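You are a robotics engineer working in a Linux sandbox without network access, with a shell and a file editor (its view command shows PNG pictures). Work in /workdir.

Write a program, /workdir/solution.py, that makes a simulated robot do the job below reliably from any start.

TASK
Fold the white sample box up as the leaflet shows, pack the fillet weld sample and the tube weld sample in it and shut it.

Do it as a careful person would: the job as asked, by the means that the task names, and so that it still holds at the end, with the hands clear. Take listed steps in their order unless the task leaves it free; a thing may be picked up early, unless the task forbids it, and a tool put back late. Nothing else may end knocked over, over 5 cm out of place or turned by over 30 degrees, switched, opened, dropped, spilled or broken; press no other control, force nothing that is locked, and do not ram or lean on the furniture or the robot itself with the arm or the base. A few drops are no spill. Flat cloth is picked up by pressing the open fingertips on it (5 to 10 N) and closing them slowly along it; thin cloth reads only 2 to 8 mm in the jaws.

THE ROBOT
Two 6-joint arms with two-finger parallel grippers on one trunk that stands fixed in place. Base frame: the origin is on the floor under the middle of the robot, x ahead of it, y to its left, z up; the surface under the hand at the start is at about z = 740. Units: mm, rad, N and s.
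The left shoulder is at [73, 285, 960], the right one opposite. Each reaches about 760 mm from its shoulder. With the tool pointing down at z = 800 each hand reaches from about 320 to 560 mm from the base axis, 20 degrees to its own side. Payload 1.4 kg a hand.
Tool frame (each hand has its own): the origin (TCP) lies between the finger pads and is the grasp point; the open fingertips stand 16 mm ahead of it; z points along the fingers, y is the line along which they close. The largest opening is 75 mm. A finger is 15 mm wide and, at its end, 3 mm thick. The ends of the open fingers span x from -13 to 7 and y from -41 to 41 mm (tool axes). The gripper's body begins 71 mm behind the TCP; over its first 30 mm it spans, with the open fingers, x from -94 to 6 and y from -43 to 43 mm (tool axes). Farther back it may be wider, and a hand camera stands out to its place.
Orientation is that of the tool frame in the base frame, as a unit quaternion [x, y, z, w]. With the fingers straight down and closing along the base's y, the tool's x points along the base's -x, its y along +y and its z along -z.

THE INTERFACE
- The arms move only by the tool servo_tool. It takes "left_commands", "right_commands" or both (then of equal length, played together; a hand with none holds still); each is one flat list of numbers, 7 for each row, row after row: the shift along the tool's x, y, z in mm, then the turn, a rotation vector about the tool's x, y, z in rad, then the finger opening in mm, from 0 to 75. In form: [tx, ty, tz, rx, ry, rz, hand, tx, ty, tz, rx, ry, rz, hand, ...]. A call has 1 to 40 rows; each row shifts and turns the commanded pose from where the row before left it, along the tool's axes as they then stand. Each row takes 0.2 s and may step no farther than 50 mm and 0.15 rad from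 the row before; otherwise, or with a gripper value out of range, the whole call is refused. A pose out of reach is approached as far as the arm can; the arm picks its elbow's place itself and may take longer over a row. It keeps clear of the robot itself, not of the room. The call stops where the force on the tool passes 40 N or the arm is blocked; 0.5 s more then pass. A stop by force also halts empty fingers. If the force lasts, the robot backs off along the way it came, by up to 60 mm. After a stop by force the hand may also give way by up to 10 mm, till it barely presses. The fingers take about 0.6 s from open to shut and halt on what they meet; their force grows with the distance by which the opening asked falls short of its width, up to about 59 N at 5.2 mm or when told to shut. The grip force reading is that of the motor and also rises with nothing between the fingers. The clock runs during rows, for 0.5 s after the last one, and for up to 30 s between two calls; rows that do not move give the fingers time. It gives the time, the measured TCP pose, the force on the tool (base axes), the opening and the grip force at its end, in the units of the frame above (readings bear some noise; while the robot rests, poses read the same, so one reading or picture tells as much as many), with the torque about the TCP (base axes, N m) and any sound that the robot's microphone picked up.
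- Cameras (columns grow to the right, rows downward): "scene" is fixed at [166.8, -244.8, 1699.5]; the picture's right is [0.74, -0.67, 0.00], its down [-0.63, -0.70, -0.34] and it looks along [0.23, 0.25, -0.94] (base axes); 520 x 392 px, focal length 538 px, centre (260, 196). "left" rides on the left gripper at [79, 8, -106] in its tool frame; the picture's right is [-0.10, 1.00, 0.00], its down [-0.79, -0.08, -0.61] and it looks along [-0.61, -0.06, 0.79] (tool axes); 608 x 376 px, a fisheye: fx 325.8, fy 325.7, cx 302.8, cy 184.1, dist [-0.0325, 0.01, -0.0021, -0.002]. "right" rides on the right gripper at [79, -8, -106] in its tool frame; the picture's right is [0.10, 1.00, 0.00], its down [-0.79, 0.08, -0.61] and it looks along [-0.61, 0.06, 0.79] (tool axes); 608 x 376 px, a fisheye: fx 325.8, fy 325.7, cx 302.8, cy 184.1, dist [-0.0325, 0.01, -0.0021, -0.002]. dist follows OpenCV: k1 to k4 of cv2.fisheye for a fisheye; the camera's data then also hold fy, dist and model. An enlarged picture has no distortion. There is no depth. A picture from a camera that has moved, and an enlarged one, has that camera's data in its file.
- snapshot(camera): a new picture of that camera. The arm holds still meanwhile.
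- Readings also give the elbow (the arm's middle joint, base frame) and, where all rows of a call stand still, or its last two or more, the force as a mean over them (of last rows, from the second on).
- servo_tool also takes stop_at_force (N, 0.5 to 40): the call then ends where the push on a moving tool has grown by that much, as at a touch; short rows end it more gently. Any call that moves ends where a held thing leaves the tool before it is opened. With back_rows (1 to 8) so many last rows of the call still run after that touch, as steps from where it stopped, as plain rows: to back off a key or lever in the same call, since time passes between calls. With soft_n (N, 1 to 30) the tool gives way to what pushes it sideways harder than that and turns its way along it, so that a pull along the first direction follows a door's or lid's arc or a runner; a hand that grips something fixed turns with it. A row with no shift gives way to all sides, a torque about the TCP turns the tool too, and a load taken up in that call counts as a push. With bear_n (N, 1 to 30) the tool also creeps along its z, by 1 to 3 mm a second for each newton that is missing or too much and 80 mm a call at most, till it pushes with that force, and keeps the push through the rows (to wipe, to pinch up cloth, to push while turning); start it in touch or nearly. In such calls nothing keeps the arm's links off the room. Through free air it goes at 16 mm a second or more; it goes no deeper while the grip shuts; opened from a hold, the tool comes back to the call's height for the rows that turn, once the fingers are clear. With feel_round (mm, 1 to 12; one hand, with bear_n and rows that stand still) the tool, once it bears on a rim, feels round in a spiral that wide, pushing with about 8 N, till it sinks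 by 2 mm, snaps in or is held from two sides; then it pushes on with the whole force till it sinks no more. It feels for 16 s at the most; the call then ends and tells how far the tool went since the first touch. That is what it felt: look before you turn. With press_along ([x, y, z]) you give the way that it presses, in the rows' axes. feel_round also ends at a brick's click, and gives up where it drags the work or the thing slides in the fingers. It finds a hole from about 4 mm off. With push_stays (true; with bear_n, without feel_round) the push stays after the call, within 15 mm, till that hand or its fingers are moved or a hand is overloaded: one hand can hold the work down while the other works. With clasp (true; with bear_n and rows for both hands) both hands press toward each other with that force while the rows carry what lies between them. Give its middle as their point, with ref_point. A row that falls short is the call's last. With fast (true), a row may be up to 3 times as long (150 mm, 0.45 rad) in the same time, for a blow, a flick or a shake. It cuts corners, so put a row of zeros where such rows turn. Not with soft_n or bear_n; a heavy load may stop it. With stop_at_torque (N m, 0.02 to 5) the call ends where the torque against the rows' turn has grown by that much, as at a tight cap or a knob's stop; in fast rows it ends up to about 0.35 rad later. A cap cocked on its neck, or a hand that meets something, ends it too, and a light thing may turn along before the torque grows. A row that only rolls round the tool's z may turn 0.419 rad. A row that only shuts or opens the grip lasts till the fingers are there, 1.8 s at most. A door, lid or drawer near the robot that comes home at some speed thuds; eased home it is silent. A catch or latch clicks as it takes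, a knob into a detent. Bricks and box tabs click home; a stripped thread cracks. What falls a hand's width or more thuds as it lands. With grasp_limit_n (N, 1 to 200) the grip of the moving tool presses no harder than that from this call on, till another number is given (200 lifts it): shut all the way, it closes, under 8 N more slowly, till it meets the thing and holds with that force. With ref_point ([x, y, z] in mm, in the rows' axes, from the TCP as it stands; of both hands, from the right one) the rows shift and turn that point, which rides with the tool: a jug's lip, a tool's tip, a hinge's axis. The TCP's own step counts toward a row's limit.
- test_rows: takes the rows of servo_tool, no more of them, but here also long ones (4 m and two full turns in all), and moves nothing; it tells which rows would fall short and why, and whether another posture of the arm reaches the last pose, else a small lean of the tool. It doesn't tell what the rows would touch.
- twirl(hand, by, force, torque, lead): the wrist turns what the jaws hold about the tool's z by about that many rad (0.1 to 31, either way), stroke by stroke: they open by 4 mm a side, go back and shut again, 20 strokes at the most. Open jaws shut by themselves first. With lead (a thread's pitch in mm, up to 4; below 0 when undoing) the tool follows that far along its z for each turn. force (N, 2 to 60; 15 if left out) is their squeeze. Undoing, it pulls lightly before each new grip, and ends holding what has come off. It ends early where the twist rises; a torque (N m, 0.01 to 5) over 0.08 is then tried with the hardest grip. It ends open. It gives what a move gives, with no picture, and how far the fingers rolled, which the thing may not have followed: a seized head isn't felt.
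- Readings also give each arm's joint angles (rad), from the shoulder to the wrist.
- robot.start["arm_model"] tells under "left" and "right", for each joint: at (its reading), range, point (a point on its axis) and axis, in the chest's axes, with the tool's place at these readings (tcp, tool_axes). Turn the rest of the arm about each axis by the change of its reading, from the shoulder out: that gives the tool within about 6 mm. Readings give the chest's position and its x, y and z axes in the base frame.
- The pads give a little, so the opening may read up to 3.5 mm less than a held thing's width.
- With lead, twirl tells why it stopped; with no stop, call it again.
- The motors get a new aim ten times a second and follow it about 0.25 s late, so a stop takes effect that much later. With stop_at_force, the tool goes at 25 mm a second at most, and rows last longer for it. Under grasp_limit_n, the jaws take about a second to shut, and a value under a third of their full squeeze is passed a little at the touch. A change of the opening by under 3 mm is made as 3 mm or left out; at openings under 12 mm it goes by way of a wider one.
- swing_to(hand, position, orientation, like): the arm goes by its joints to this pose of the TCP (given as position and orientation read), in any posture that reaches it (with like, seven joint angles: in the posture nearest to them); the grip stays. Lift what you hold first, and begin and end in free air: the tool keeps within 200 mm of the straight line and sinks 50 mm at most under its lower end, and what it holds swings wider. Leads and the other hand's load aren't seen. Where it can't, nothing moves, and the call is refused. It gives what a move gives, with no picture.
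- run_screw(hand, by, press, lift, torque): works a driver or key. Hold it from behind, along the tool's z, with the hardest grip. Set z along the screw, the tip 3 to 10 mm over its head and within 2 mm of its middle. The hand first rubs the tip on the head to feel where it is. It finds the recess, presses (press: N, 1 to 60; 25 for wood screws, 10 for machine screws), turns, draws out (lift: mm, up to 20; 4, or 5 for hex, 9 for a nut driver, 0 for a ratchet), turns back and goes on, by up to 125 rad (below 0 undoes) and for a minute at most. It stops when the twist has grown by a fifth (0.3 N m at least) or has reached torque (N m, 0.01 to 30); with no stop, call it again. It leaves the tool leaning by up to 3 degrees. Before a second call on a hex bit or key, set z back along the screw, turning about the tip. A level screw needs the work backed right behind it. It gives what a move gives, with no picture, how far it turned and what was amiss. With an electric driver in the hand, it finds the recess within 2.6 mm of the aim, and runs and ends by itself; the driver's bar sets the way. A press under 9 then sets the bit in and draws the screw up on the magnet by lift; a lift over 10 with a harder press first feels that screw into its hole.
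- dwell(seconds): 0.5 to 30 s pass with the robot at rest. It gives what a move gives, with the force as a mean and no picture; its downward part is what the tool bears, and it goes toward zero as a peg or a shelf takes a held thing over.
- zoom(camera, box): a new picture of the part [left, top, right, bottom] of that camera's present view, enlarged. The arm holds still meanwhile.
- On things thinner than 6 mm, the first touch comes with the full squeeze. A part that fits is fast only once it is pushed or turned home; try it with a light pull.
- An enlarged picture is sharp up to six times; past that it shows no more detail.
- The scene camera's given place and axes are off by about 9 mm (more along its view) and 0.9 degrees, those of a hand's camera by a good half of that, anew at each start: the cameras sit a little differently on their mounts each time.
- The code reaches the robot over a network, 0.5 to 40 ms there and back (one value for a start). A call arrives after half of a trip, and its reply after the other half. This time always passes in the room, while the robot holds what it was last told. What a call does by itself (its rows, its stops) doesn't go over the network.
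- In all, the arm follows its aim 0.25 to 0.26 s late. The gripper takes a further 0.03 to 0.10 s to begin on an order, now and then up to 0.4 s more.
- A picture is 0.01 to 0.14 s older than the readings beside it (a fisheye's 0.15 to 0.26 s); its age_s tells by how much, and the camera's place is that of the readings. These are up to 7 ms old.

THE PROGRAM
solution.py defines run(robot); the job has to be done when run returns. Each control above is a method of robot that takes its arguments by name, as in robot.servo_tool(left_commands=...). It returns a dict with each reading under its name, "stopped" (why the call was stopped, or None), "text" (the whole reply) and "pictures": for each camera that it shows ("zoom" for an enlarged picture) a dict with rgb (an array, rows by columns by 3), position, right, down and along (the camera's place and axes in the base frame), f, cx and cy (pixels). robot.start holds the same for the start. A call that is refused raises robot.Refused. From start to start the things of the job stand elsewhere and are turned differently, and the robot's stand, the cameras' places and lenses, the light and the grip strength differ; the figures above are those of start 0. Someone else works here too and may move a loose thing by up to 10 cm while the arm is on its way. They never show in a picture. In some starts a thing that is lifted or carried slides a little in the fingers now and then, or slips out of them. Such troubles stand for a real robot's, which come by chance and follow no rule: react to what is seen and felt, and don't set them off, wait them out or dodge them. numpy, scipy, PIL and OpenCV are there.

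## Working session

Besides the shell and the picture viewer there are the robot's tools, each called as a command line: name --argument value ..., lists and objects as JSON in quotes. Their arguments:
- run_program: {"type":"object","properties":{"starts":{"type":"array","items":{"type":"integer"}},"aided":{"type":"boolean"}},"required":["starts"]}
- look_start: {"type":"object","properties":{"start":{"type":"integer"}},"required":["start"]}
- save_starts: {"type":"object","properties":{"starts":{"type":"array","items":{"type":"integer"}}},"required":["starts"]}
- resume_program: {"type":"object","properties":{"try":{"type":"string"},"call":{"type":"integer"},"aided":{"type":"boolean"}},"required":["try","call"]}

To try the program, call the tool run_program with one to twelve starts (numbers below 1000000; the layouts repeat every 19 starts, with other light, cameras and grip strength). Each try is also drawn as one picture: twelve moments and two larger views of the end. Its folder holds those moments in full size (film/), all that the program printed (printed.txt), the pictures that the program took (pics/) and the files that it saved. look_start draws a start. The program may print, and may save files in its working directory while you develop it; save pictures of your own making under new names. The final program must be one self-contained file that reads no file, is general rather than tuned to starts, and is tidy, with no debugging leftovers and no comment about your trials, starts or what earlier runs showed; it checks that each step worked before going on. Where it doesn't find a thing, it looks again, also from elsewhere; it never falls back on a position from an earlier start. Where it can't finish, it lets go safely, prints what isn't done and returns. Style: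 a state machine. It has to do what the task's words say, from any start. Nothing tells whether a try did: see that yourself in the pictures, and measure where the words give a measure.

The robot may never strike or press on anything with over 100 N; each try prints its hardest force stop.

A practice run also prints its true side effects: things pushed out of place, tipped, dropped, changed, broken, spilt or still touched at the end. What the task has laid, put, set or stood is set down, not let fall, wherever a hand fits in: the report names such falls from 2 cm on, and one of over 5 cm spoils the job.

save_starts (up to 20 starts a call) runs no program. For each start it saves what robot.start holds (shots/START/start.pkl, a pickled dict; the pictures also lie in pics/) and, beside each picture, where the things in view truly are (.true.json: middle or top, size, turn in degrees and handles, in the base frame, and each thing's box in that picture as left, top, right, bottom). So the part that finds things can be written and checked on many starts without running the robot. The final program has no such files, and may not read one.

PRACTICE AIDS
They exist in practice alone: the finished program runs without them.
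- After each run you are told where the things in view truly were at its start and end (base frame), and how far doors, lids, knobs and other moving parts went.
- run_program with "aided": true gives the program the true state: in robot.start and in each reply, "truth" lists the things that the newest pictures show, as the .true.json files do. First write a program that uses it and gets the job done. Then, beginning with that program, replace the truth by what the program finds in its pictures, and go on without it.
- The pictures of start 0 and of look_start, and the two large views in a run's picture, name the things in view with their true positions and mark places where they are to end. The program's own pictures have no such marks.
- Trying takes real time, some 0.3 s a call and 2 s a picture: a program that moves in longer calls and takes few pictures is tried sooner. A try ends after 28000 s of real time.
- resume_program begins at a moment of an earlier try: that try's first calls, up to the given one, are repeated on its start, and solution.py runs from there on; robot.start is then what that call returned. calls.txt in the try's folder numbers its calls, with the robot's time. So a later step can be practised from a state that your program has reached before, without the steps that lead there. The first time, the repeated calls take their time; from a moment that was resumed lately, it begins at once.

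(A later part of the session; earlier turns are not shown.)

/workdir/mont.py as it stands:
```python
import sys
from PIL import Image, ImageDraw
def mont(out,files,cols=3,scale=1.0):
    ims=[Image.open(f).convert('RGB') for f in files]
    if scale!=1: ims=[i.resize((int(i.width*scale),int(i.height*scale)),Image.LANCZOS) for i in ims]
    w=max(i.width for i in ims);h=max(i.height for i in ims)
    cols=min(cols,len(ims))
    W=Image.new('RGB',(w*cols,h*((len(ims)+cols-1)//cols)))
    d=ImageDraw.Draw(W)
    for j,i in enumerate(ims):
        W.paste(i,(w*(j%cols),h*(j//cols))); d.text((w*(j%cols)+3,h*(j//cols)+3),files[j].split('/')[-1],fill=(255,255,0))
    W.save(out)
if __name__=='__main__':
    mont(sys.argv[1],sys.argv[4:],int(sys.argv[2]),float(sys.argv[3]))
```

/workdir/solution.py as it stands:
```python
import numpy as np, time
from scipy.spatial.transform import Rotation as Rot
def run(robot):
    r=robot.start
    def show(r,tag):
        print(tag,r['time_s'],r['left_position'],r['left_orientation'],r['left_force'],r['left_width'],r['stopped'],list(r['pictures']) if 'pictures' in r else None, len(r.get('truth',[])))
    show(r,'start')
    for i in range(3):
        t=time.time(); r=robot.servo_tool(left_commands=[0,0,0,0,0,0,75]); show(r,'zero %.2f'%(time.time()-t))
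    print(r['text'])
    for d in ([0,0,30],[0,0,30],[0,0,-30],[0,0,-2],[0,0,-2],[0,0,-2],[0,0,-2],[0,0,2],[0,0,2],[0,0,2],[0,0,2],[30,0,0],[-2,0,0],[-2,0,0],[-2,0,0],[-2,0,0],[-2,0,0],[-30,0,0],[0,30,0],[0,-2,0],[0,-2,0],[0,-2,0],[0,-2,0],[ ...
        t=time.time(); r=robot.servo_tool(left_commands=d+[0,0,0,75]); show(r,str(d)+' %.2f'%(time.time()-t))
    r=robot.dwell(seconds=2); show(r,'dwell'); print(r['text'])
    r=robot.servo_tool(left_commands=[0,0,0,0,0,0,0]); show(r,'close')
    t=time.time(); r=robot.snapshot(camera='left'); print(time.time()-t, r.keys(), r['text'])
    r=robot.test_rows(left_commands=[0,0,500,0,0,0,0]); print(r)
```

View /workdir/tmp/a.png

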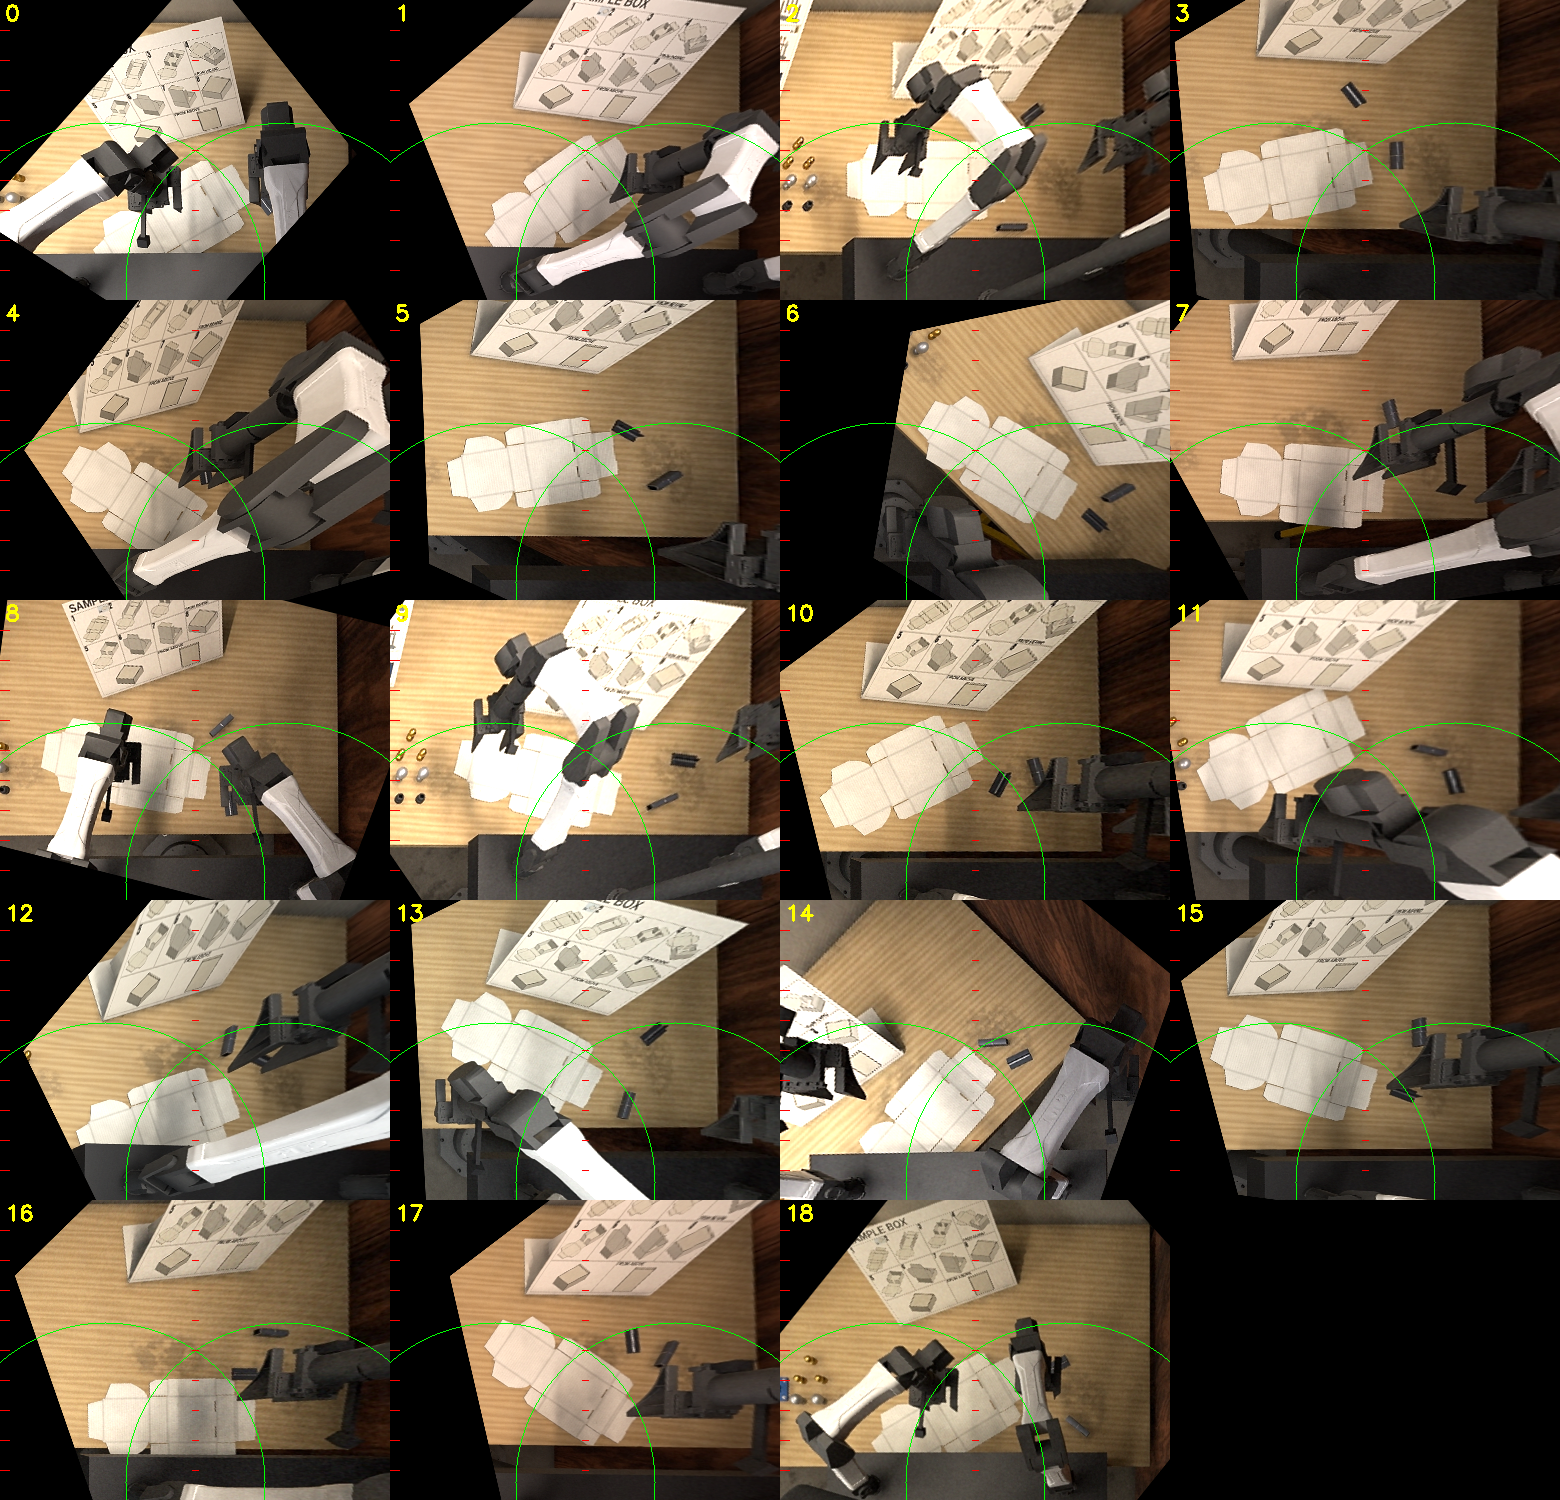

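```bash
cd /workdir
mkdir -p src; cat > src/a_base.py <<'E'
import math
import numpy as np
import cv2
from scipy.spatial.transform import Rotation

UP = np.array([0.0, 0.0, 1.0])


def unit(v):
    v = np.asarray(v, float)
    return v / np.linalg.norm(v)


def rot(vec):
    return cv2.Rodrigues(np.asarray(vec, float))[0]


def rotvec(R):
    return Rotation.from_matrix(R).as_rotvec()


def pose(R=None, p=(0, 0, 0)):
    T = np.eye(4)
    if R is not None:
        T[:3, :3] = R
    T[:3, 3] = p
    return T


def inv(T):
    return pose(T[:3, :3].T, -T[:3, :3].T @ T[:3, 3])


def apply(T, P):
    return np.asarray(P, float) @ T[:3, :3].T + T[:3, 3]


def aim(along, closing):
    """Tool orientation with the fingers along one direction, closing along the other."""
    z = unit(along)
    y = unit(np.asarray(closing, float) - z * np.dot(closing, z))
    return np.column_stack([np.cross(y, z), y, z])


def blend(A, B, s):
    turn = rotvec(A[:3, :3].T @ B[:3, :3])
    return pose(A[:3, :3] @ rot(s * turn), A[:3, 3] + s * (B[:3, 3] - A[:3, 3]))


def wrap(a):
    return (a + math.pi) % (2 * math.pi) - math.pi


SIDE = {'left': 1.0, 'right': -1.0}
JOINT_LOW = np.array([-2.583, -1.536, 0.035, -1.536, 0.035, -2.059])
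JOINT_HIGH = np.array([3.019, 2.059, 3.054, 1.536, 3.107, 2.059])
UPPER_ARM, FOREARM, FOREARM_BEND, WRIST, HAND = 264.0, 252.2, 0.2402, 74.0, 166.4


def joints_for(hand, T):
    """The six joint angles for a tool pose, and how many mm of stretch the arm has left."""
    z = T[:3, 2]
    wrist = T[:3, 3] - HAND * z - np.array([60.0, 300.0 * SIDE[hand], 960.0])
    azimuth = math.atan2(wrist[1], wrist[0])
    out = np.array([math.cos(azimuth), math.sin(azimuth), 0.0])
    across = np.array([-out[1], out[0], 0.0])
    pitch = math.atan2(z @ out, z[2]) % (2 * math.pi)
    r = math.hypot(wrist[0], wrist[1]) - 20.0 - WRIST * math.sin(pitch)
    h = wrist[2] - WRIST * math.cos(pitch)
    d = math.hypot(r, h)
    bend = math.acos(np.clip((d * d - UPPER_ARM ** 2 - FOREARM ** 2) / (2 * UPPER_ARM * FOREARM), -1, 1))
    shoulder = math.atan2(r, h) - math.atan2(FOREARM * math.sin(bend), UPPER_ARM + FOREARM * math.cos(bend))
    elbow = bend + FOREARM_BEND
    x0 = out * math.cos(pitch) - UP * math.sin(pitch)
    roll = math.atan2(T[:3, 0] @ np.cross(z, x0), T[:3, 0] @ x0)
    s = SIDE[hand]
    q = np.array([-s * azimuth, shoulder, elbow, pitch - shoulder - elbow,
                  math.pi / 2 - s * math.asin(np.clip(z @ across, -1, 1)), -s * roll])
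    return q, UPPER_ARM + FOREARM - d
E
python3 - <<'E'
import pickle,sys
sys.path.insert(0,'/workdir/src')
from a_base import *
np.set_printoptions(precision=3,suppress=True)
for i in (0,2,6):
  s=pickle.load(open(f'/workdir/shots/{i}/start.pkl','rb'))
  for h in ('left','right'):
    m=s['arm_model'][h]
    T=pose(np.array(m['tool_axes']).T,np.array(m['tcp'])+[0,0,960])
    # perturb by POE
    dq=np.array([.1,.2,0,-.2,-.3,.4,.5]);M=np.eye(4)
    for k in range(7):
        if k==2: continue
        p=np.array(m['point'][k])+[0,0,960];R=rot(np.array(m['axis'][k])*dq[k]);M=M@pose(R,p-R@p)
    print(h,joints_for(h,M@T)[0]-np.delete(np.array(m['at'])+dq,2))
E
```

```text
left [ 0.088  0.004  0.066 -0.033 -0.835  0.092]
right [ 0.073 -0.124  0.216 -0.062 -0.806  0.076]
left [ 0.012 -0.157  0.25  -0.087 -0.827  0.013]
right [ 0.075 -0.082  0.188 -0.075 -0.808  0.079]
left [ 0.041 -0.124  0.228 -0.087 -0.832  0.043]
right [ 0.03  -0.148  0.228 -0.068 -0.792  0.032]
```

```bash
cd /workdir; python3 - <<'E'
import pickle,sys
sys.path.insert(0,'/workdir/src')
from a_base import *
np.set_printoptions(precision=3,suppress=True)
for i in (0,2,6):
  s=pickle.load(open(f'/workdir/shots/{i}/start.pkl','rb'))
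  for h in ('left','right'):
    m=s['arm_model'][h]
    T=pose(np.array(m['tool_axes']).T,np.array(m['tcp'])+[0,0,960])
    P=np.array(m['point']);A=np.array(m['axis'])
    print(h,joints_for(h,T)[0]-np.delete(np.array(m['at']),2), m['at'])
    print('  ',np.linalg.norm(P[3]-P[1]),np.linalg.norm(P[4]-P[3]),(P[5]-P[4])@T[:3,2],(T[:3,3]-P[5])@T[:3,2],np.cross(T[:3,3]-P[6],A[6]), A[6]@T[:3,2],(T[:3,3]-P[6])@T[:3,:3])
E
```

```text
left [ 0.092 -0.112  0.156 -0.044 -0.01   0.092] [0.84195, 0.43337, 0.0, 1.40028, 1.29765, 1.57551, 0.83584]
   263.99600375763265 252.26593111238785 74.00367999999999 -793.5573499999999 [-4.128 34.162 -0.196] -0.9999263500000001 [  34.16    -4.384 -828.855]
right [ 0.016 -0.164  0.147  0.017  0.014  0.016] [0.08203, -0.01379, 0.0, 1.64654, 1.50709, 1.56364, 0.08255]
   264.0247147522368 252.22398775691417 73.97075999999997 -793.7144400000001 [ -7.052 -42.905  -0.322] 1.00005473 [  42.906    7.03  -829.045]
left [-0.066 -0.152  0.154 -0.003 -0.024 -0.066] [-0.40177, 0.10071, 0.0, 1.6832, 1.36153, 1.58249, -0.39916]
   264.03562259664886 252.2669419484051 73.94247 -793.58901 [ 8.813 51.714  0.41 ] -0.9999521100000001 [  51.632    9.018 -828.942]
right [ 0.036 -0.161  0.173 -0.012  0.013  0.036] [0.21991, 0.1487, 0.0, 1.77256, 1.21492, 1.56399, 0.21852]
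   264.01647675855384 252.27568253797273 74.01179 -793.76075 [ -7.365 -40.433  -0.343] 1.00007453 [  40.432    7.426 -829.054]
left [-0.025 -0.164  0.17  -0.007 -0.021 -0.025] [-0.14905, 0.13474, 0.0, 1.80991, 1.20882, 1.58092, -0.14731]
   263.9841851323674 252.3146052054855 74.03263 -793.62421 [ 7.886 56.729  0.366] -1.00004579 [  56.727    7.959 -828.901]
right [-0.052 -0.159  0.143  0.016  0.016 -0.052] [-0.26337, -0.00995, 0.0, 1.7832, 1.37235, 1.56259, -0.27367]
   264.01276484291435 252.26408781275228 74.03547999999999 -793.74084 [ -8.262 -45.775  -0.396] 1.00008461 [  45.68     8.8   -829.009]
```

```bash
cd /workdir; sed -i 's/wrist = T\[:3, 3\] - HAND \* z - /wrist = T[:3, 3] - HAND * z - CRANK * T[:3, 0] - /; s/^UPPER_ARM, FOREARM, FOREARM_BEND, WRIST, HAND = .*/UPPER_ARM, FOREARM, FOREARM_BEND, WRIST, HAND, CRANK = 264.0, 252.25, 0.2402, 74.0, 166.35, 44.1/; s/math.pi \/ 2 - s \* math.asin/math.pi \/ 2 + s * math.asin/' src/a_base.py; python3 - <<'E'
import pickle,sys
sys.path.insert(0,'/workdir/src')
from a_base import *
np.set_printoptions(precision=3,suppress=True)
for i in (0,2,6):
  s=pickle.load(open(f'/workdir/shots/{i}/start.pkl','rb'))
  for h in ('left','right'):
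    m=s['arm_model'][h]
    T=pose(np.array(m['tool_axes']).T,np.array(m['tcp'])+[0,0,960])
    dq=np.array([.1,.2,0,-.2,-.3,.4,.5]);M=np.eye(4)
    for k in range(7):
        if k==2: continue
        p=np.array(m['point'][k])+[0,0,960];R=rot(np.array(m['axis'][k])*dq[k]);M=M@pose(R,p-R@p)
    print(h,joints_for(h,M@T)[0]-np.delete(np.array(m['at'])+dq,2),(np.array(m['tcp'])-m['point'][5])@T[:3,:3])
E
```

```text
left [-0.     0.    -0.001  0.    -0.    -0.   ] [ 70.489  29.241 166.347]
right [-0.     0.    -0.001  0.    -0.    -0.   ] [ 83.399  -3.256 166.286]
left [-0.     0.    -0.001  0.001  0.     0.   ] [ 80.413 -15.338 166.315]
right [-0.     0.    -0.001  0.001 -0.     0.   ] [ 82.527  -8.585 166.239]
left [ 0.     0.    -0.001  0.001  0.     0.   ] [ 83.102  -5.835 166.28 ]
right [ 0.     0.001 -0.001  0.001  0.     0.   ] [ 81.976  10.737 166.259]
```

```bash
cd /workdir; cat > src/b_rig.py <<'E'


HANDS = ('left', 'right')


class Rig:
    """The two arms, driven by absolute poses. Keeps both the commanded and the read pose."""

    def __init__(self, robot):
        self.robot = robot
        self.at, self.force, self.torque, self.width, self.squeeze, self.joints = {}, {}, {}, {}, {}, {}
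        self.read(robot.start)
        self.cmd = {h: self.at[h].copy() for h in HANDS}
        self.opening = {h: float(self.width[h]) for h in HANDS}

    def read(self, reply):
        self.reply = reply
        for h in HANDS:
            if h + '_position' in reply:
                self.at[h] = pose(Rotation.from_quat(reply[h + '_orientation']).as_matrix(), reply[h + '_position'])
                self.force[h] = np.array(reply[h + '_force'], float)
                self.torque[h] = np.array(reply[h + '_torque'], float)
                self.width[h] = reply[h + '_width']
                self.squeeze[h] = reply[h + '_gripper_force']
                self.joints[h] = np.delete(reply[h + '_joint angles'], 2)

    def play(self, tracks, **options):
        """Plays rows given as {hand: [(pose, opening), ...]}; returns why it stopped, or None."""
        count = max(len(t) for t in tracks.values())
        for first in range(0, count, 40):
            commands = {}
            for h, track in tracks.items():
                rows = []
                for i in range(first, min(first + 40, count)):
                    T, opening = track[min(i, len(track) - 1)]
                    step = inv(self.cmd[h]) @ T
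                    rows += [*step[:3, 3], *rotvec(step[:3, :3]), min(75.0, max(0.0, opening))]
                    self.cmd[h], self.opening[h] = T.copy(), opening
                commands[h + '_commands'] = [float(v) for v in rows]
            self.read(self.robot.servo_tool(**commands, **options))
            if self.reply['stopped']:
                for h in tracks:
                    self.cmd[h] = self.at[h].copy()
                return self.reply['stopped']
        return None

    def track(self, hand, goals, step=40.0, turn=0.14, opening=None):
        """Rows from the commanded pose through the goals, each a pose or (pose, opening)."""
        rows, last, width = [], self.cmd[hand], self.opening[hand]
        for goal in goals:
            T, target = goal if isinstance(goal, tuple) else (goal, width if opening is None else opening)
            shift = np.linalg.norm(T[:3, 3] - last[:3, 3])
            angle = np.linalg.norm(rotvec(last[:3, :3].T @ T[:3, :3]))
            n = max(1, math.ceil(shift / step), math.ceil(angle / turn))
            rows += [(blend(last, T, (i + 1) / n), target) for i in range(n)]
            last, width = T, target
        return rows

    def move(self, hand, *goals, step=40.0, turn=0.14, opening=None, rest=0, **options):
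        rows = self.track(hand, goals, step, turn, opening)
        return self.play({hand: rows + rows[-1:] * rest}, **options)

    def snap(self, camera):
        self.reply = self.robot.snapshot(camera=camera)
        return self.reply['pictures'][camera]

    def zoom(self, camera, box):
        self.reply = self.robot.zoom(camera=camera, box=[int(v) for v in box])
        return self.reply['pictures']['zoom']
E
cat > src/dev.py <<'E'


import pickle
LOG = []
_f = open('log.txt', 'w')
np.set_printoptions(precision=1, suppress=True, linewidth=200)
def log(*a):
    print(*a, file=_f, flush=True)
def truth(reply):
    return {t['name'].replace('white sample box ', ''): t for t in reply.get('truth', [])}
def true_box(reply):
    th = truth(reply)
    c = np.array(th['white sample box']['centre'][:2]); v = np.zeros(2)
    y = math.radians(th['white sample box']['yaw'])
    return pose(rot([0, 0, y]), [c[0], c[1], 740.0])
def angles(reply):
    th = truth(reply)
    b = th.get('white sample box', {})
    return ' '.join('%s=%.0f' % (''.join(w[0] for w in n.split()) if n != 'lid' else n, t['now']) for n, t in sorted(th.items()) if 'now' in t) + ' box=%s %s tilt %s' % (b.get('centre'), b.get('yaw'), b.get('tilt'))
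def keep(rig, cam, tag, pic=None):
    p = rig.snap(cam) if pic is None else pic
    LOG.append(dict(tag=tag, cam=cam, pic=p, at=dict(rig.at), cmd=dict(rig.cmd), force=dict(rig.force), torque=dict(rig.torque), joints=dict(rig.joints), width=dict(rig.width), truth=truth(rig.reply)))
    pickle.dump(LOG, open('data.pkl', 'wb'))
    return p
def state(rig, h, tag=''):
    log(tag, h, 'at', rig.at[h][:3, 3], 'cmd-at', rig.cmd[h][:3, 3] - rig.at[h][:3, 3], 'dR', np.degrees(rotvec(rig.cmd[h][:3, :3] @ rig.at[h][:3, :3].T)), 'F', rig.force[h], 'w', rig.width[h], rig.reply.get('stopped') or '')
def zoom_at(rig, P, half=45):
    c = rig.robot.start['pictures']['scene'] if 'scene' in rig.robot.start.get('pictures', {}) else rig.snap('scene')
    d = np.asarray(P) - c['position']; u = c['cx'] + c['f'] * (d @ c['right']) / (d @ c['along']); v = c['cy'] + c['f'] * (d @ c['down']) / (d @ c['along'])
    u = np.clip(u, half, 520 - half); v = np.clip(v, half * .75, 392 - half * .75)
    return rig.zoom('scene', [u - half, v - half * .75, u + half, v + half * .75])
E
cat > exp1.py <<'E'


def run(robot):
    rig = Rig(robot)
    B = true_box(robot.start)
    park = {'left': pose(aim([0,0,-1],[0,1,0]), [300, 400, 950]), 'right': pose(aim([0,0,-1],[0,1,0]), [300, -400, 950])}
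    rig.play({h: rig.track(h, [park[h]]) for h in HANDS})
    keep(rig, 'scene', 'scene')
    for h in HANDS:
        s = SIDE[h]
        for (p, yaw, tilt, w) in [((300, 40, 900), -40, 0, 75), ((300, 40, 800), -40, 0, 0), ((300, 40, 800), 0, 0, 0), ((300, 40, 800), -90, 0, 30), ((400, 40, 800), 0, 0, 0), ((400, 40, 800), 0, 25, 0), ((200, 40, 800), 0, 0, 0), ((200, 40, 800), 0, -25, 0), ((330, -100, 800), 50*(s<0)-50*(s>0), 0, 0), ((330, 200, 820), 0, 15, 75), ((300, 40, 800), -40, 0, 0)]:
            R = rot([0, -math.radians(tilt), 0]) @ rot([0, 0, math.radians(yaw) * s]) @ aim([0,0,-1],[0,1,0])
            T = pose(R, p)
            q, slack = joints_for(h, T)
            if slack < 5 or (q < JOINT_LOW).any() or (q > JOINT_HIGH).any():
                log('skip', h, p, q, slack); continue
            rig.move(h, T, opening=w, rest=3); state(rig, h, str((p, yaw, tilt)))
            keep(rig, h, 'pose')
            if p == (300, 40, 800) and tilt == 0:
                keep(rig, 'scene', 'zoom', zoom_at(rig, np.array(p) + [0, 0, 60], 80))
        rig.move(h, pose(park[h][:3,:3], [300, 40, 950]), park[h])
E
cat > mk.sh <<'E'
#!/bin/bash
cd /workdir; cat src/[a-y]_*.py src/dev.py "$@" > solution.py; python3 -c "import ast;ast.parse(open('solution.py').read())"
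E
chmod +x mk.sh; ./mk.sh exp1.py
```

```text
(no output)
```

run_program --starts '[16]' --aided true

```text
start 16: the program ran to its end; ended at 62 s after 52 calls; force stops 0; side effects: none; picture: runs/004_start16/film.png
truly, at the start (base frame, mm): white sample box middle [273.0, 34.0, 741.0], turned 1.0 degrees; fillet weld sample middle [423.0, -137.0, 749.0], turned 90.0 degrees; white sample box inside top [273.0, 35.0, 743.0], turned 1.0 degrees; tube weld sample middle [556.0, -212.0, 751.0], turned 86.0 degrees; white sample box back wall middle [271.0, 144.0, 741.0], turned to -0.0 degrees (shut 90.0, open 0.0); white sample box right side middle [379.0, 35.0, 741.0], turned to -0.0 degrees (shut 90.0, open 0.0); white sample box right back ear middle [377.0, 143.0, 741.0], turned to 0.0 degrees (shut 90.0, open 0.0); white sample box left side middle [168.0, 32.0, 741.0], turned to -0.0 degrees (shut 90.0, open 0.0); white sample box inner wall middle [276.0, -142.0, 741.0], turned to -0.0 degrees (shut 90.0, open 0.0); white sample box left back ear middle [166.0, 139.0, 741.0], turned to 0.0 degrees (shut 90.0, open 0.0); white sample box front wall middle [275.0, -77.0, 741.0], turned to -0.0 degrees (shut 90.0, open 0.0); white sample box right front ear middle [381.0, -72.0, 741.0], turned to -0.0 degrees (shut 90.0, open 0.0); white sample box lid middle [270.0, 250.0, 741.0], turned to 0.0 degrees (shut 90.0, open 0.0); white sample box wall top middle [276.0, -110.0, 741.0], turned to -0.0 degrees (shut 90.0, open 0.0); white sample box right lid wing middle [364.0, 255.0, 741.0], turned to 0.0 degrees (shut 90.0, open 0.0); white sample box left front ear middle [170.0, -76.0, 741.0], turned to -0.0 degrees (shut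 90.0, open 0.0)
truly, at the end (base frame, mm): white sample box middle [273.0, 34.0, 741.0], turned 1.0 degrees; fillet weld sample middle [423.0, -137.0, 749.0], turned 90.0 degrees; white sample box inside top [273.0, 35.0, 743.0], turned 1.0 degrees; tube weld sample middle [556.0, -212.0, 751.0], turned 86.0 degrees; white sample box lid flap middle [268.0, 350.0, 741.0], turned to 0.0 degrees (shut 90.0, open 0.0); white sample box lid middle [270.0, 250.0, 741.0], turned to 0.0 degrees (shut 90.0, open 0.0); white sample box right lid wing middle [364.0, 255.0, 741.0], turned to 0.0 degrees (shut 90.0, open 0.0); white sample box left lid wing middle [175.0, 252.0, 741.0], turned to 0.0 degrees (shut 90.0, open 0.0); white sample box inner wall middle [276.0, -142.0, 741.0], turned to -0.0 degrees (shut 90.0, open 0.0); white sample box back wall middle [271.0, 144.0, 741.0], turned to -0.0 degrees (shut 90.0, open 0.0); white sample box right back ear middle [377.0, 143.0, 741.0], turned to 0.0 degrees (shut 90.0, open 0.0); white sample box wall top middle [276.0, -110.0, 741.0], turned to -0.0 degrees (shut 90.0, open 0.0); white sample box left back ear middle [166.0, 139.0, 741.0], turned to 0.0 degrees (shut 90.0, open 0.0); white sample box front wall middle [275.0, -77.0, 741.0], turned to -0.0 degrees (shut 90.0, open 0.0); small ball finial middle [531.0, 655.0, 760.0], turned -90.0 degrees; white sample box right front ear middle [381.0, -72.0, 741.0], turned to -0.0 degrees (shut 90.0, open 0.0)
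truly, parts that move: white sample box back wall turns from 90 (shut) to 0 (open) degrees: -0 at the start, -0 to -0 on the way, -0 at the end; white sample box right side turns from 90 (shut) to 0 (open) degrees: -0 at the start, -0 to -0 on the way, -0 at the end; white sample box right back ear turns from 90 (shut) to 0 (open) degrees: 0 at the start, 0 to 0 on the way, 0 at the end; white sample box left side turns from 90 (shut) to 0 (open) degrees: -0 at the start, -0 to -0 on the way, -0 at the end; white sample box inner wall turns from 90 (shut) to 0 (open) degrees: -0 at the start, -0 to -0 on the way, -0 at the end; white sample box left back ear turns from 90 (shut) to 0 (open) degrees: 0 at the start, 0 to 0 on the way, 0 at the end; white sample box front wall turns from 90 (shut) to 0 (open) degrees: -0 at the start, -0 to -0 on the way, -0 at the end; white sample box right front ear turns from 90 (shut) to 0 (open) degrees: -0 at the start, -0 to -0 on the way, -0 at the end
```

```bash
cd /workdir; R=runs/004_start16; ls $R; cat $R/log.txt; python3 mont.py tmp/a.png 3 0.85 $(ls $R/pics/*left.png | tail -n +2| head -9) $(ls $R/pics/*zoom.png | head -3)
```

```text
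calls.txt
data.pkl
film
film.png
log.txt
pics
printed.txt
solution.py
((300, 40, 900), -40, 0) left at [297.7  39.8 900.1] cmd-at [ 2.3  0.2 -0.1] dR [0.3 0.1 0.3] F [-2.6  4.  -1.2] w 74.9 
((300, 40, 800), -40, 0) left at [300.9  36.6 804.1] cmd-at [-0.9  3.4 -4.1] dR [ 0.8  0.6 -0.1] F [-0.3 -0.3  0.7] w 0.0 
((300, 40, 800), 0, 0) left at [297.8  40.3 795.8] cmd-at [ 2.2 -0.3  4.2] dR [-0.5 -0.6  0.6] F [ 1.6 -2.3 -0.7] w 0.0 
((300, 40, 800), -90, 0) left at [300.4  41.5 796.3] cmd-at [-0.4 -1.5  3.7] dR [-0.6 -0.4 -0.8] F [ 1.  -0.6 -1.3] w 29.9 
((400, 40, 800), 0, 0) left at [398.9  39.8 803. ] cmd-at [ 1.1  0.2 -3. ] dR [0.2 0.3 0.8] F [-3.9  1.3  0.1] w 0.0 
((400, 40, 800), 0, 25) left at [399.1  41.1 795.3] cmd-at [ 0.9 -1.1  4.7] dR [-0.4 -0.7  0.1] F [ 1.9 -1.4 -1.4] w 0.0 
((200, 40, 800), 0, 0) left at [204.2  39.1 796.2] cmd-at [-4.2  0.9  3.8] dR [-0.1  0.2  0.2] F [ 1.5 -1.9 -1. ] w 0.0 
((200, 40, 800), 0, -25) left at [200.8  40.1 801. ] cmd-at [-0.8 -0.1 -1. ] dR [-0.2  0.9 -0.1] F [-1.6  2.4  0.4] w 0.0 
skip left (330, -100, 800) [1.  1.3 0.5 1.4 1.6 0.1] 3.438886517688047
((330, 200, 820), 0, 15) left at [330.3 198.7 817.7] cmd-at [-0.3  1.3  2.3] dR [ 0.  -0.5 -0.3] F [ 3.  -2.  -1.3] w 74.6 
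((300, 40, 800), -40, 0) left at [299.8  40.9 802.4] cmd-at [ 0.2 -0.9 -2.4] dR [ 0.3  0.5 -0.5] F [-1.5  2.4  0.5] w 0.0 
((300, 40, 900), -40, 0) right at [301.5  37.9 903.2] cmd-at [-1.5  2.1 -3.2] dR [-0.5  0.2  0.1] F [-3.5 -4.1 -0.7] w 74.9 
((300, 40, 800), -40, 0) right at [302.1  41.8 806.3] cmd-at [-2.1 -1.8 -6.3] dR [-0.7  0.3  0. ] F [0.2 0.8 0.2] w 0.0 
((300, 40, 800), 0, 0) right at [297.4  39.4 794.4] cmd-at [2.6 0.6 5.6] dR [ 0.6 -0.7 -0.7] F [ 2.4  2.1 -0.1] w 0.0 
((300, 40, 800), -90, 0) right at [300.6  38.2 795.9] cmd-at [-0.6  1.8  4.1] dR [ 0.5 -0.3  0.6] F [ 3.3  2.4 -1.1] w 29.9 
((400, 40, 800), 0, 0) right at [398.2  41.3 803. ] cmd-at [ 1.8 -1.3 -3. ] dR [-0.2  0.2 -0.8] F [-4.1 -3.7  0.3] w 0.0 
((400, 40, 800), 0, 25) right at [399.3  37.9 793.7] cmd-at [0.7 2.1 6.3] dR [ 0.3 -1.   0.1] F [ 1.4  1.6 -1.6] w 0.0 
((200, 40, 800), 0, 0) right at [202.6  40.2 797.3] cmd-at [-2.6 -0.2  2.7] dR [ 0.5  0.2 -0.2] F [ 2.6  2.4 -0.4] w 0.0 
((200, 40, 800), 0, -25) right at [199.3  41.  802.3] cmd-at [ 0.7 -1.  -2.3] dR [-0.1  0.9 -0.1] F [-3.8 -2.7  1.2] w 0.0 
((330, -100, 800), 50, 0) right at [327.4 -97.6 797.7] cmd-at [ 2.6 -2.4  2.3] dR [ 0.1 -0.7 -0.7] F [ 1.2  1.8 -1.4] w 0.0 
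skip right (330, 200, 820) [1.1 1.4 0.2 1.4 1.8 1.1] -32.676444254808416
((300, 40, 800), -40, 0) right at [300.4  38.8 802.1] cmd-at [-0.4  1.2 -2.1] dR [-0.4  0.2  0.8] F [-0.9 -2.5  0.5] w 0.0 
```

View /workdir/tmp/a.png

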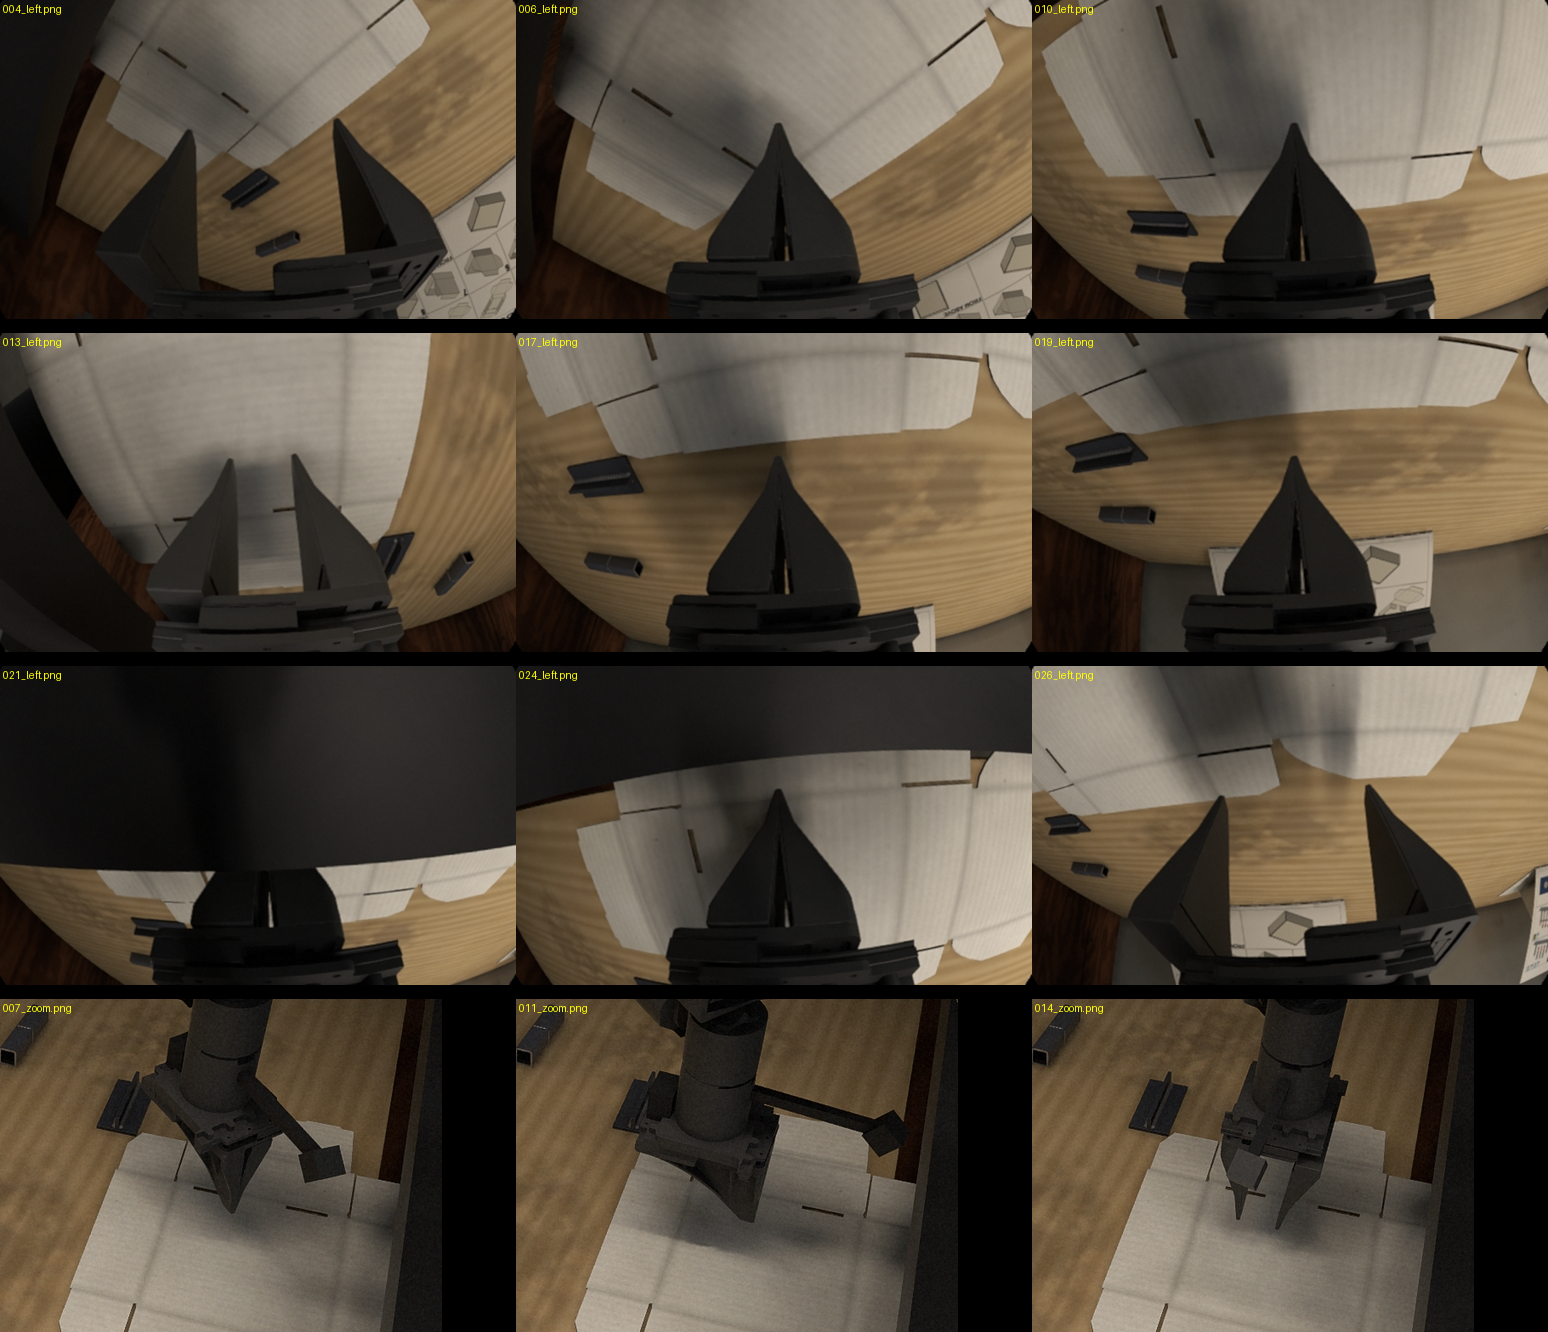

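```bash
cd /workdir
cat > src/c_model.py <<'E'


TABLE = 740.0
CARD = 3.0


def mirrored(points):
    return [(-x, y) for x, y in points]


def flipped(points):
    return [(x, -y) for x, y in points]


def whole(half):
    return half + mirrored(half)[::-1]


SIDE_SHAPE = [(76.5, -78.2), (135.0, -78.2), (135.0, 78.2), (76.5, 78.2)]
EAR_SHAPE = [(79.7, 78.2), (132.7, 78.2), (132.7, 117.0), (122.0, 137.0), (79.7, 137.0)]
WING_SHAPE = [(72.0, 146.0), (83.0, 148.0), (97.0, 160.0), (111.0, 178.0), (122.5, 200.0), (122.5, 266.0), (72.0, 286.0)]
# name: (parent, a point of the crease, its axis, the outline on the flat blank)
PANELS = {
    'base': (None, None, None, whole([(76.5, -81.5), (76.5, 81.5)])),
    'side+': ('base', (76.5, 0), (0, -1), SIDE_SHAPE),
    'side-': ('base', (-76.5, 0), (0, 1), mirrored(SIDE_SHAPE)),
    'back ear+': ('side+', (0, 78.2), (1, 0), EAR_SHAPE),
    'back ear-': ('side-', (0, 78.2), (1, 0), mirrored(EAR_SHAPE)),
    'front ear+': ('side+', (0, -78.2), (-1, 0), flipped(EAR_SHAPE)),
    'front ear-': ('side-', (0, -78.2), (-1, 0), flipped(mirrored(EAR_SHAPE))),
    'front': ('base', (0, -81.5), (-1, 0), whole([(78.0, -139.8), (78.0, -81.5)])),
    'top': ('front', (0, -139.8), (-1, 0), whole([(74.0, -146.5), (74.0, -139.8)])),
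    'inner': ('top', (0, -146.5), (-1, 0), whole([(71.0, -203.5), (74.0, -146.5)])),
    'back': ('base', (0, 81.5), (1, 0), whole([(76.5, 81.5), (76.5, 139.8)])),
    'lid': ('back', (0, 139.8), (1, 0), whole([(72.0, 139.8), (72.0, 293.0)])),
    'wing+': ('lid', (72.0, 0), (0, -1), WING_SHAPE),
    'wing-': ('lid', (-72.0, 0), (0, 1), mirrored(WING_SHAPE)),
    'flap': ('lid', (0, 293.0), (1, 0), whole([(67.0, 293.0), (55.5, 341.5)])),
}


def panel_poses(angles):
    """Where each panel of the flat blank (mid-plane at z = 0) lies in the box frame, for crease angles in degrees."""
    poses = {}
    for name, (parent, point, axis, _) in PANELS.items():
        if parent is None:
            poses[name] = pose(p=(0, 0, CARD / 2))
        else:
            R = rot(np.array([*axis, 0.0]) * math.radians(angles.get(name, 0.0)))
            p = np.array([*point, 0.0])
            poses[name] = poses[parent] @ pose(R, p - R @ p)
    return poses


class Camera:
    """A picture with its lens."""

    def __init__(self, picture):
        self.rgb = np.asarray(picture['rgb'])
        axes = np.column_stack([picture['right'], picture['down'], picture['along']])
        u, _, vt = np.linalg.svd(axes)
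        self.T = pose(u @ vt, picture['position'])
        self.f = np.array([picture['f'], picture.get('fy', picture['f'])], float)
        self.centre = np.array([picture['cx'], picture['cy']], float) - 0.5
        self.dist = np.asarray(picture['dist'], float) if picture.get('model') == 'fisheye' else None
        self.size = np.array(self.rgb.shape[1::-1])

    def pixels(self, P):
        """Pixels of points given in the camera's frame."""
        if self.dist is None:
            return self.centre + self.f * P[..., :2] / np.maximum(P[..., 2:], 1e-3)
        r = np.maximum(np.hypot(P[..., 0], P[..., 1]), 1e-9)
        t = np.minimum(np.arctan2(r, P[..., 2]), 1.4)
        k, s = self.dist, t * t
        return self.centre + self.f * P[..., :2] * (t * (1 + s * (k[0] + s * (k[1] + s * (k[2] + s * k[3])))) / r)[..., None]

    def rays(self, uv):
        """Unit rays, in the camera's frame, through pixels."""
        m = (np.asarray(uv, float) - self.centre) / self.f
        if self.dist is None:
            d = np.concatenate([m, np.ones_like(m[..., :1])], -1)
            return d / np.linalg.norm(d, axis=-1, keepdims=True)
        r = np.maximum(np.linalg.norm(m, axis=-1), 1e-9)
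        t, k = r.copy(), self.dist
        for _ in range(8):
            s = t * t
            t = r / (1 + s * (k[0] + s * (k[1] + s * (k[2] + s * k[3]))))
        return np.concatenate([m * (np.sin(t) / r)[..., None], np.cos(t)[..., None]], -1)
E
cat > viz.py <<'E'
import sys,pickle,glob,re
src=''.join(open(f).read() for f in sorted(glob.glob('/workdir/src/[a-y]_*.py')))
exec(compile(src,'lib','exec'))
np.set_printoptions(precision=1,suppress=True,linewidth=200)
TN={'side+':'right side','side-':'left side','back ear+':'right back ear','back ear-':'left back ear','front ear+':'right front ear','front ear-':'left front ear','front':'front wall','top':'wall top','inner':'inner wall','back':'back wall','lid':'lid','wing+':'right lid wing','wing-':'left lid wing','flap':'lid flap'}
def tstate(th):
    b=th['white sample box']
    return pose(rot([0,0,math.radians(b['yaw'])]),[*b['centre'][:2],740]),{k:th[v]['now'] for k,v in TN.items() if v in th}
def draw(cam,CB,ang,img=None,col=(0,255,0),s=1):
    """CB: box -> camera"""
    if img is None: img=cv2.resize(cam.rgb,None,fx=s,fy=s,interpolation=cv2.INTER_CUBIC)
    for n,T in panel_poses(ang).items():
        o=np.array(PANELS[n][3]);M=CB@T
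        z=1.5*np.sign(inv(M)[2,3])
        pts=np.concatenate([np.linspace(o[i],o[(i+1)%len(o)],12) for i in range(len(o))])
        P=apply(M,np.c_[pts,np.full(len(pts),z)])
        uv=(cam.pixels(P)+.5)*s-.5
        if (P[:,2]>-20).all(): cv2.polylines(img,[np.round(uv*16).astype(np.int32)],True,col,1,cv2.LINE_AA,4)
    return img
def sheet(ims,cols,out='/workdir/tmp/a.png',scale=1,labels=None):
    h=max(i.shape[0] for i in ims);w=max(i.shape[1] for i in ims);cols=min(cols,len(ims))
    W=np.zeros((h*((len(ims)+cols-1)//cols),w*cols,3),np.uint8)
    for j,i in enumerate(ims):
        W[h*(j//cols):h*(j//cols)+i.shape[0],w*(j%cols):w*(j%cols)+i.shape[1]]=i
        if labels: cv2.putText(W,str(labels[j]),(w*(j%cols)+4,h*(j//cols)+16),0,0.55,(255,255,0),1,cv2.LINE_AA)
    if scale!=1: W=cv2.resize(W,None,fx=scale,fy=scale,interpolation=cv2.INTER_AREA)
    cv2.imwrite(out,W[...,::-1])
E
python3 - <<'E'
exec(open('/workdir/viz.py').read())
D=pickle.load(open('/workdir/runs/004_start16/data.pkl','rb'))
B,_=tstate(D[0]['truth'])
ims=[]
for d in D:
    if d['tag']=='pose':
        c=Camera(d['pic']);ims.append(draw(c,inv(c.T)@B,{}))
sheet([ims[i] for i in (0,2,3,4,5,8,10,12,18)],3,scale=.85)
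E
```

```text
(no output)
```

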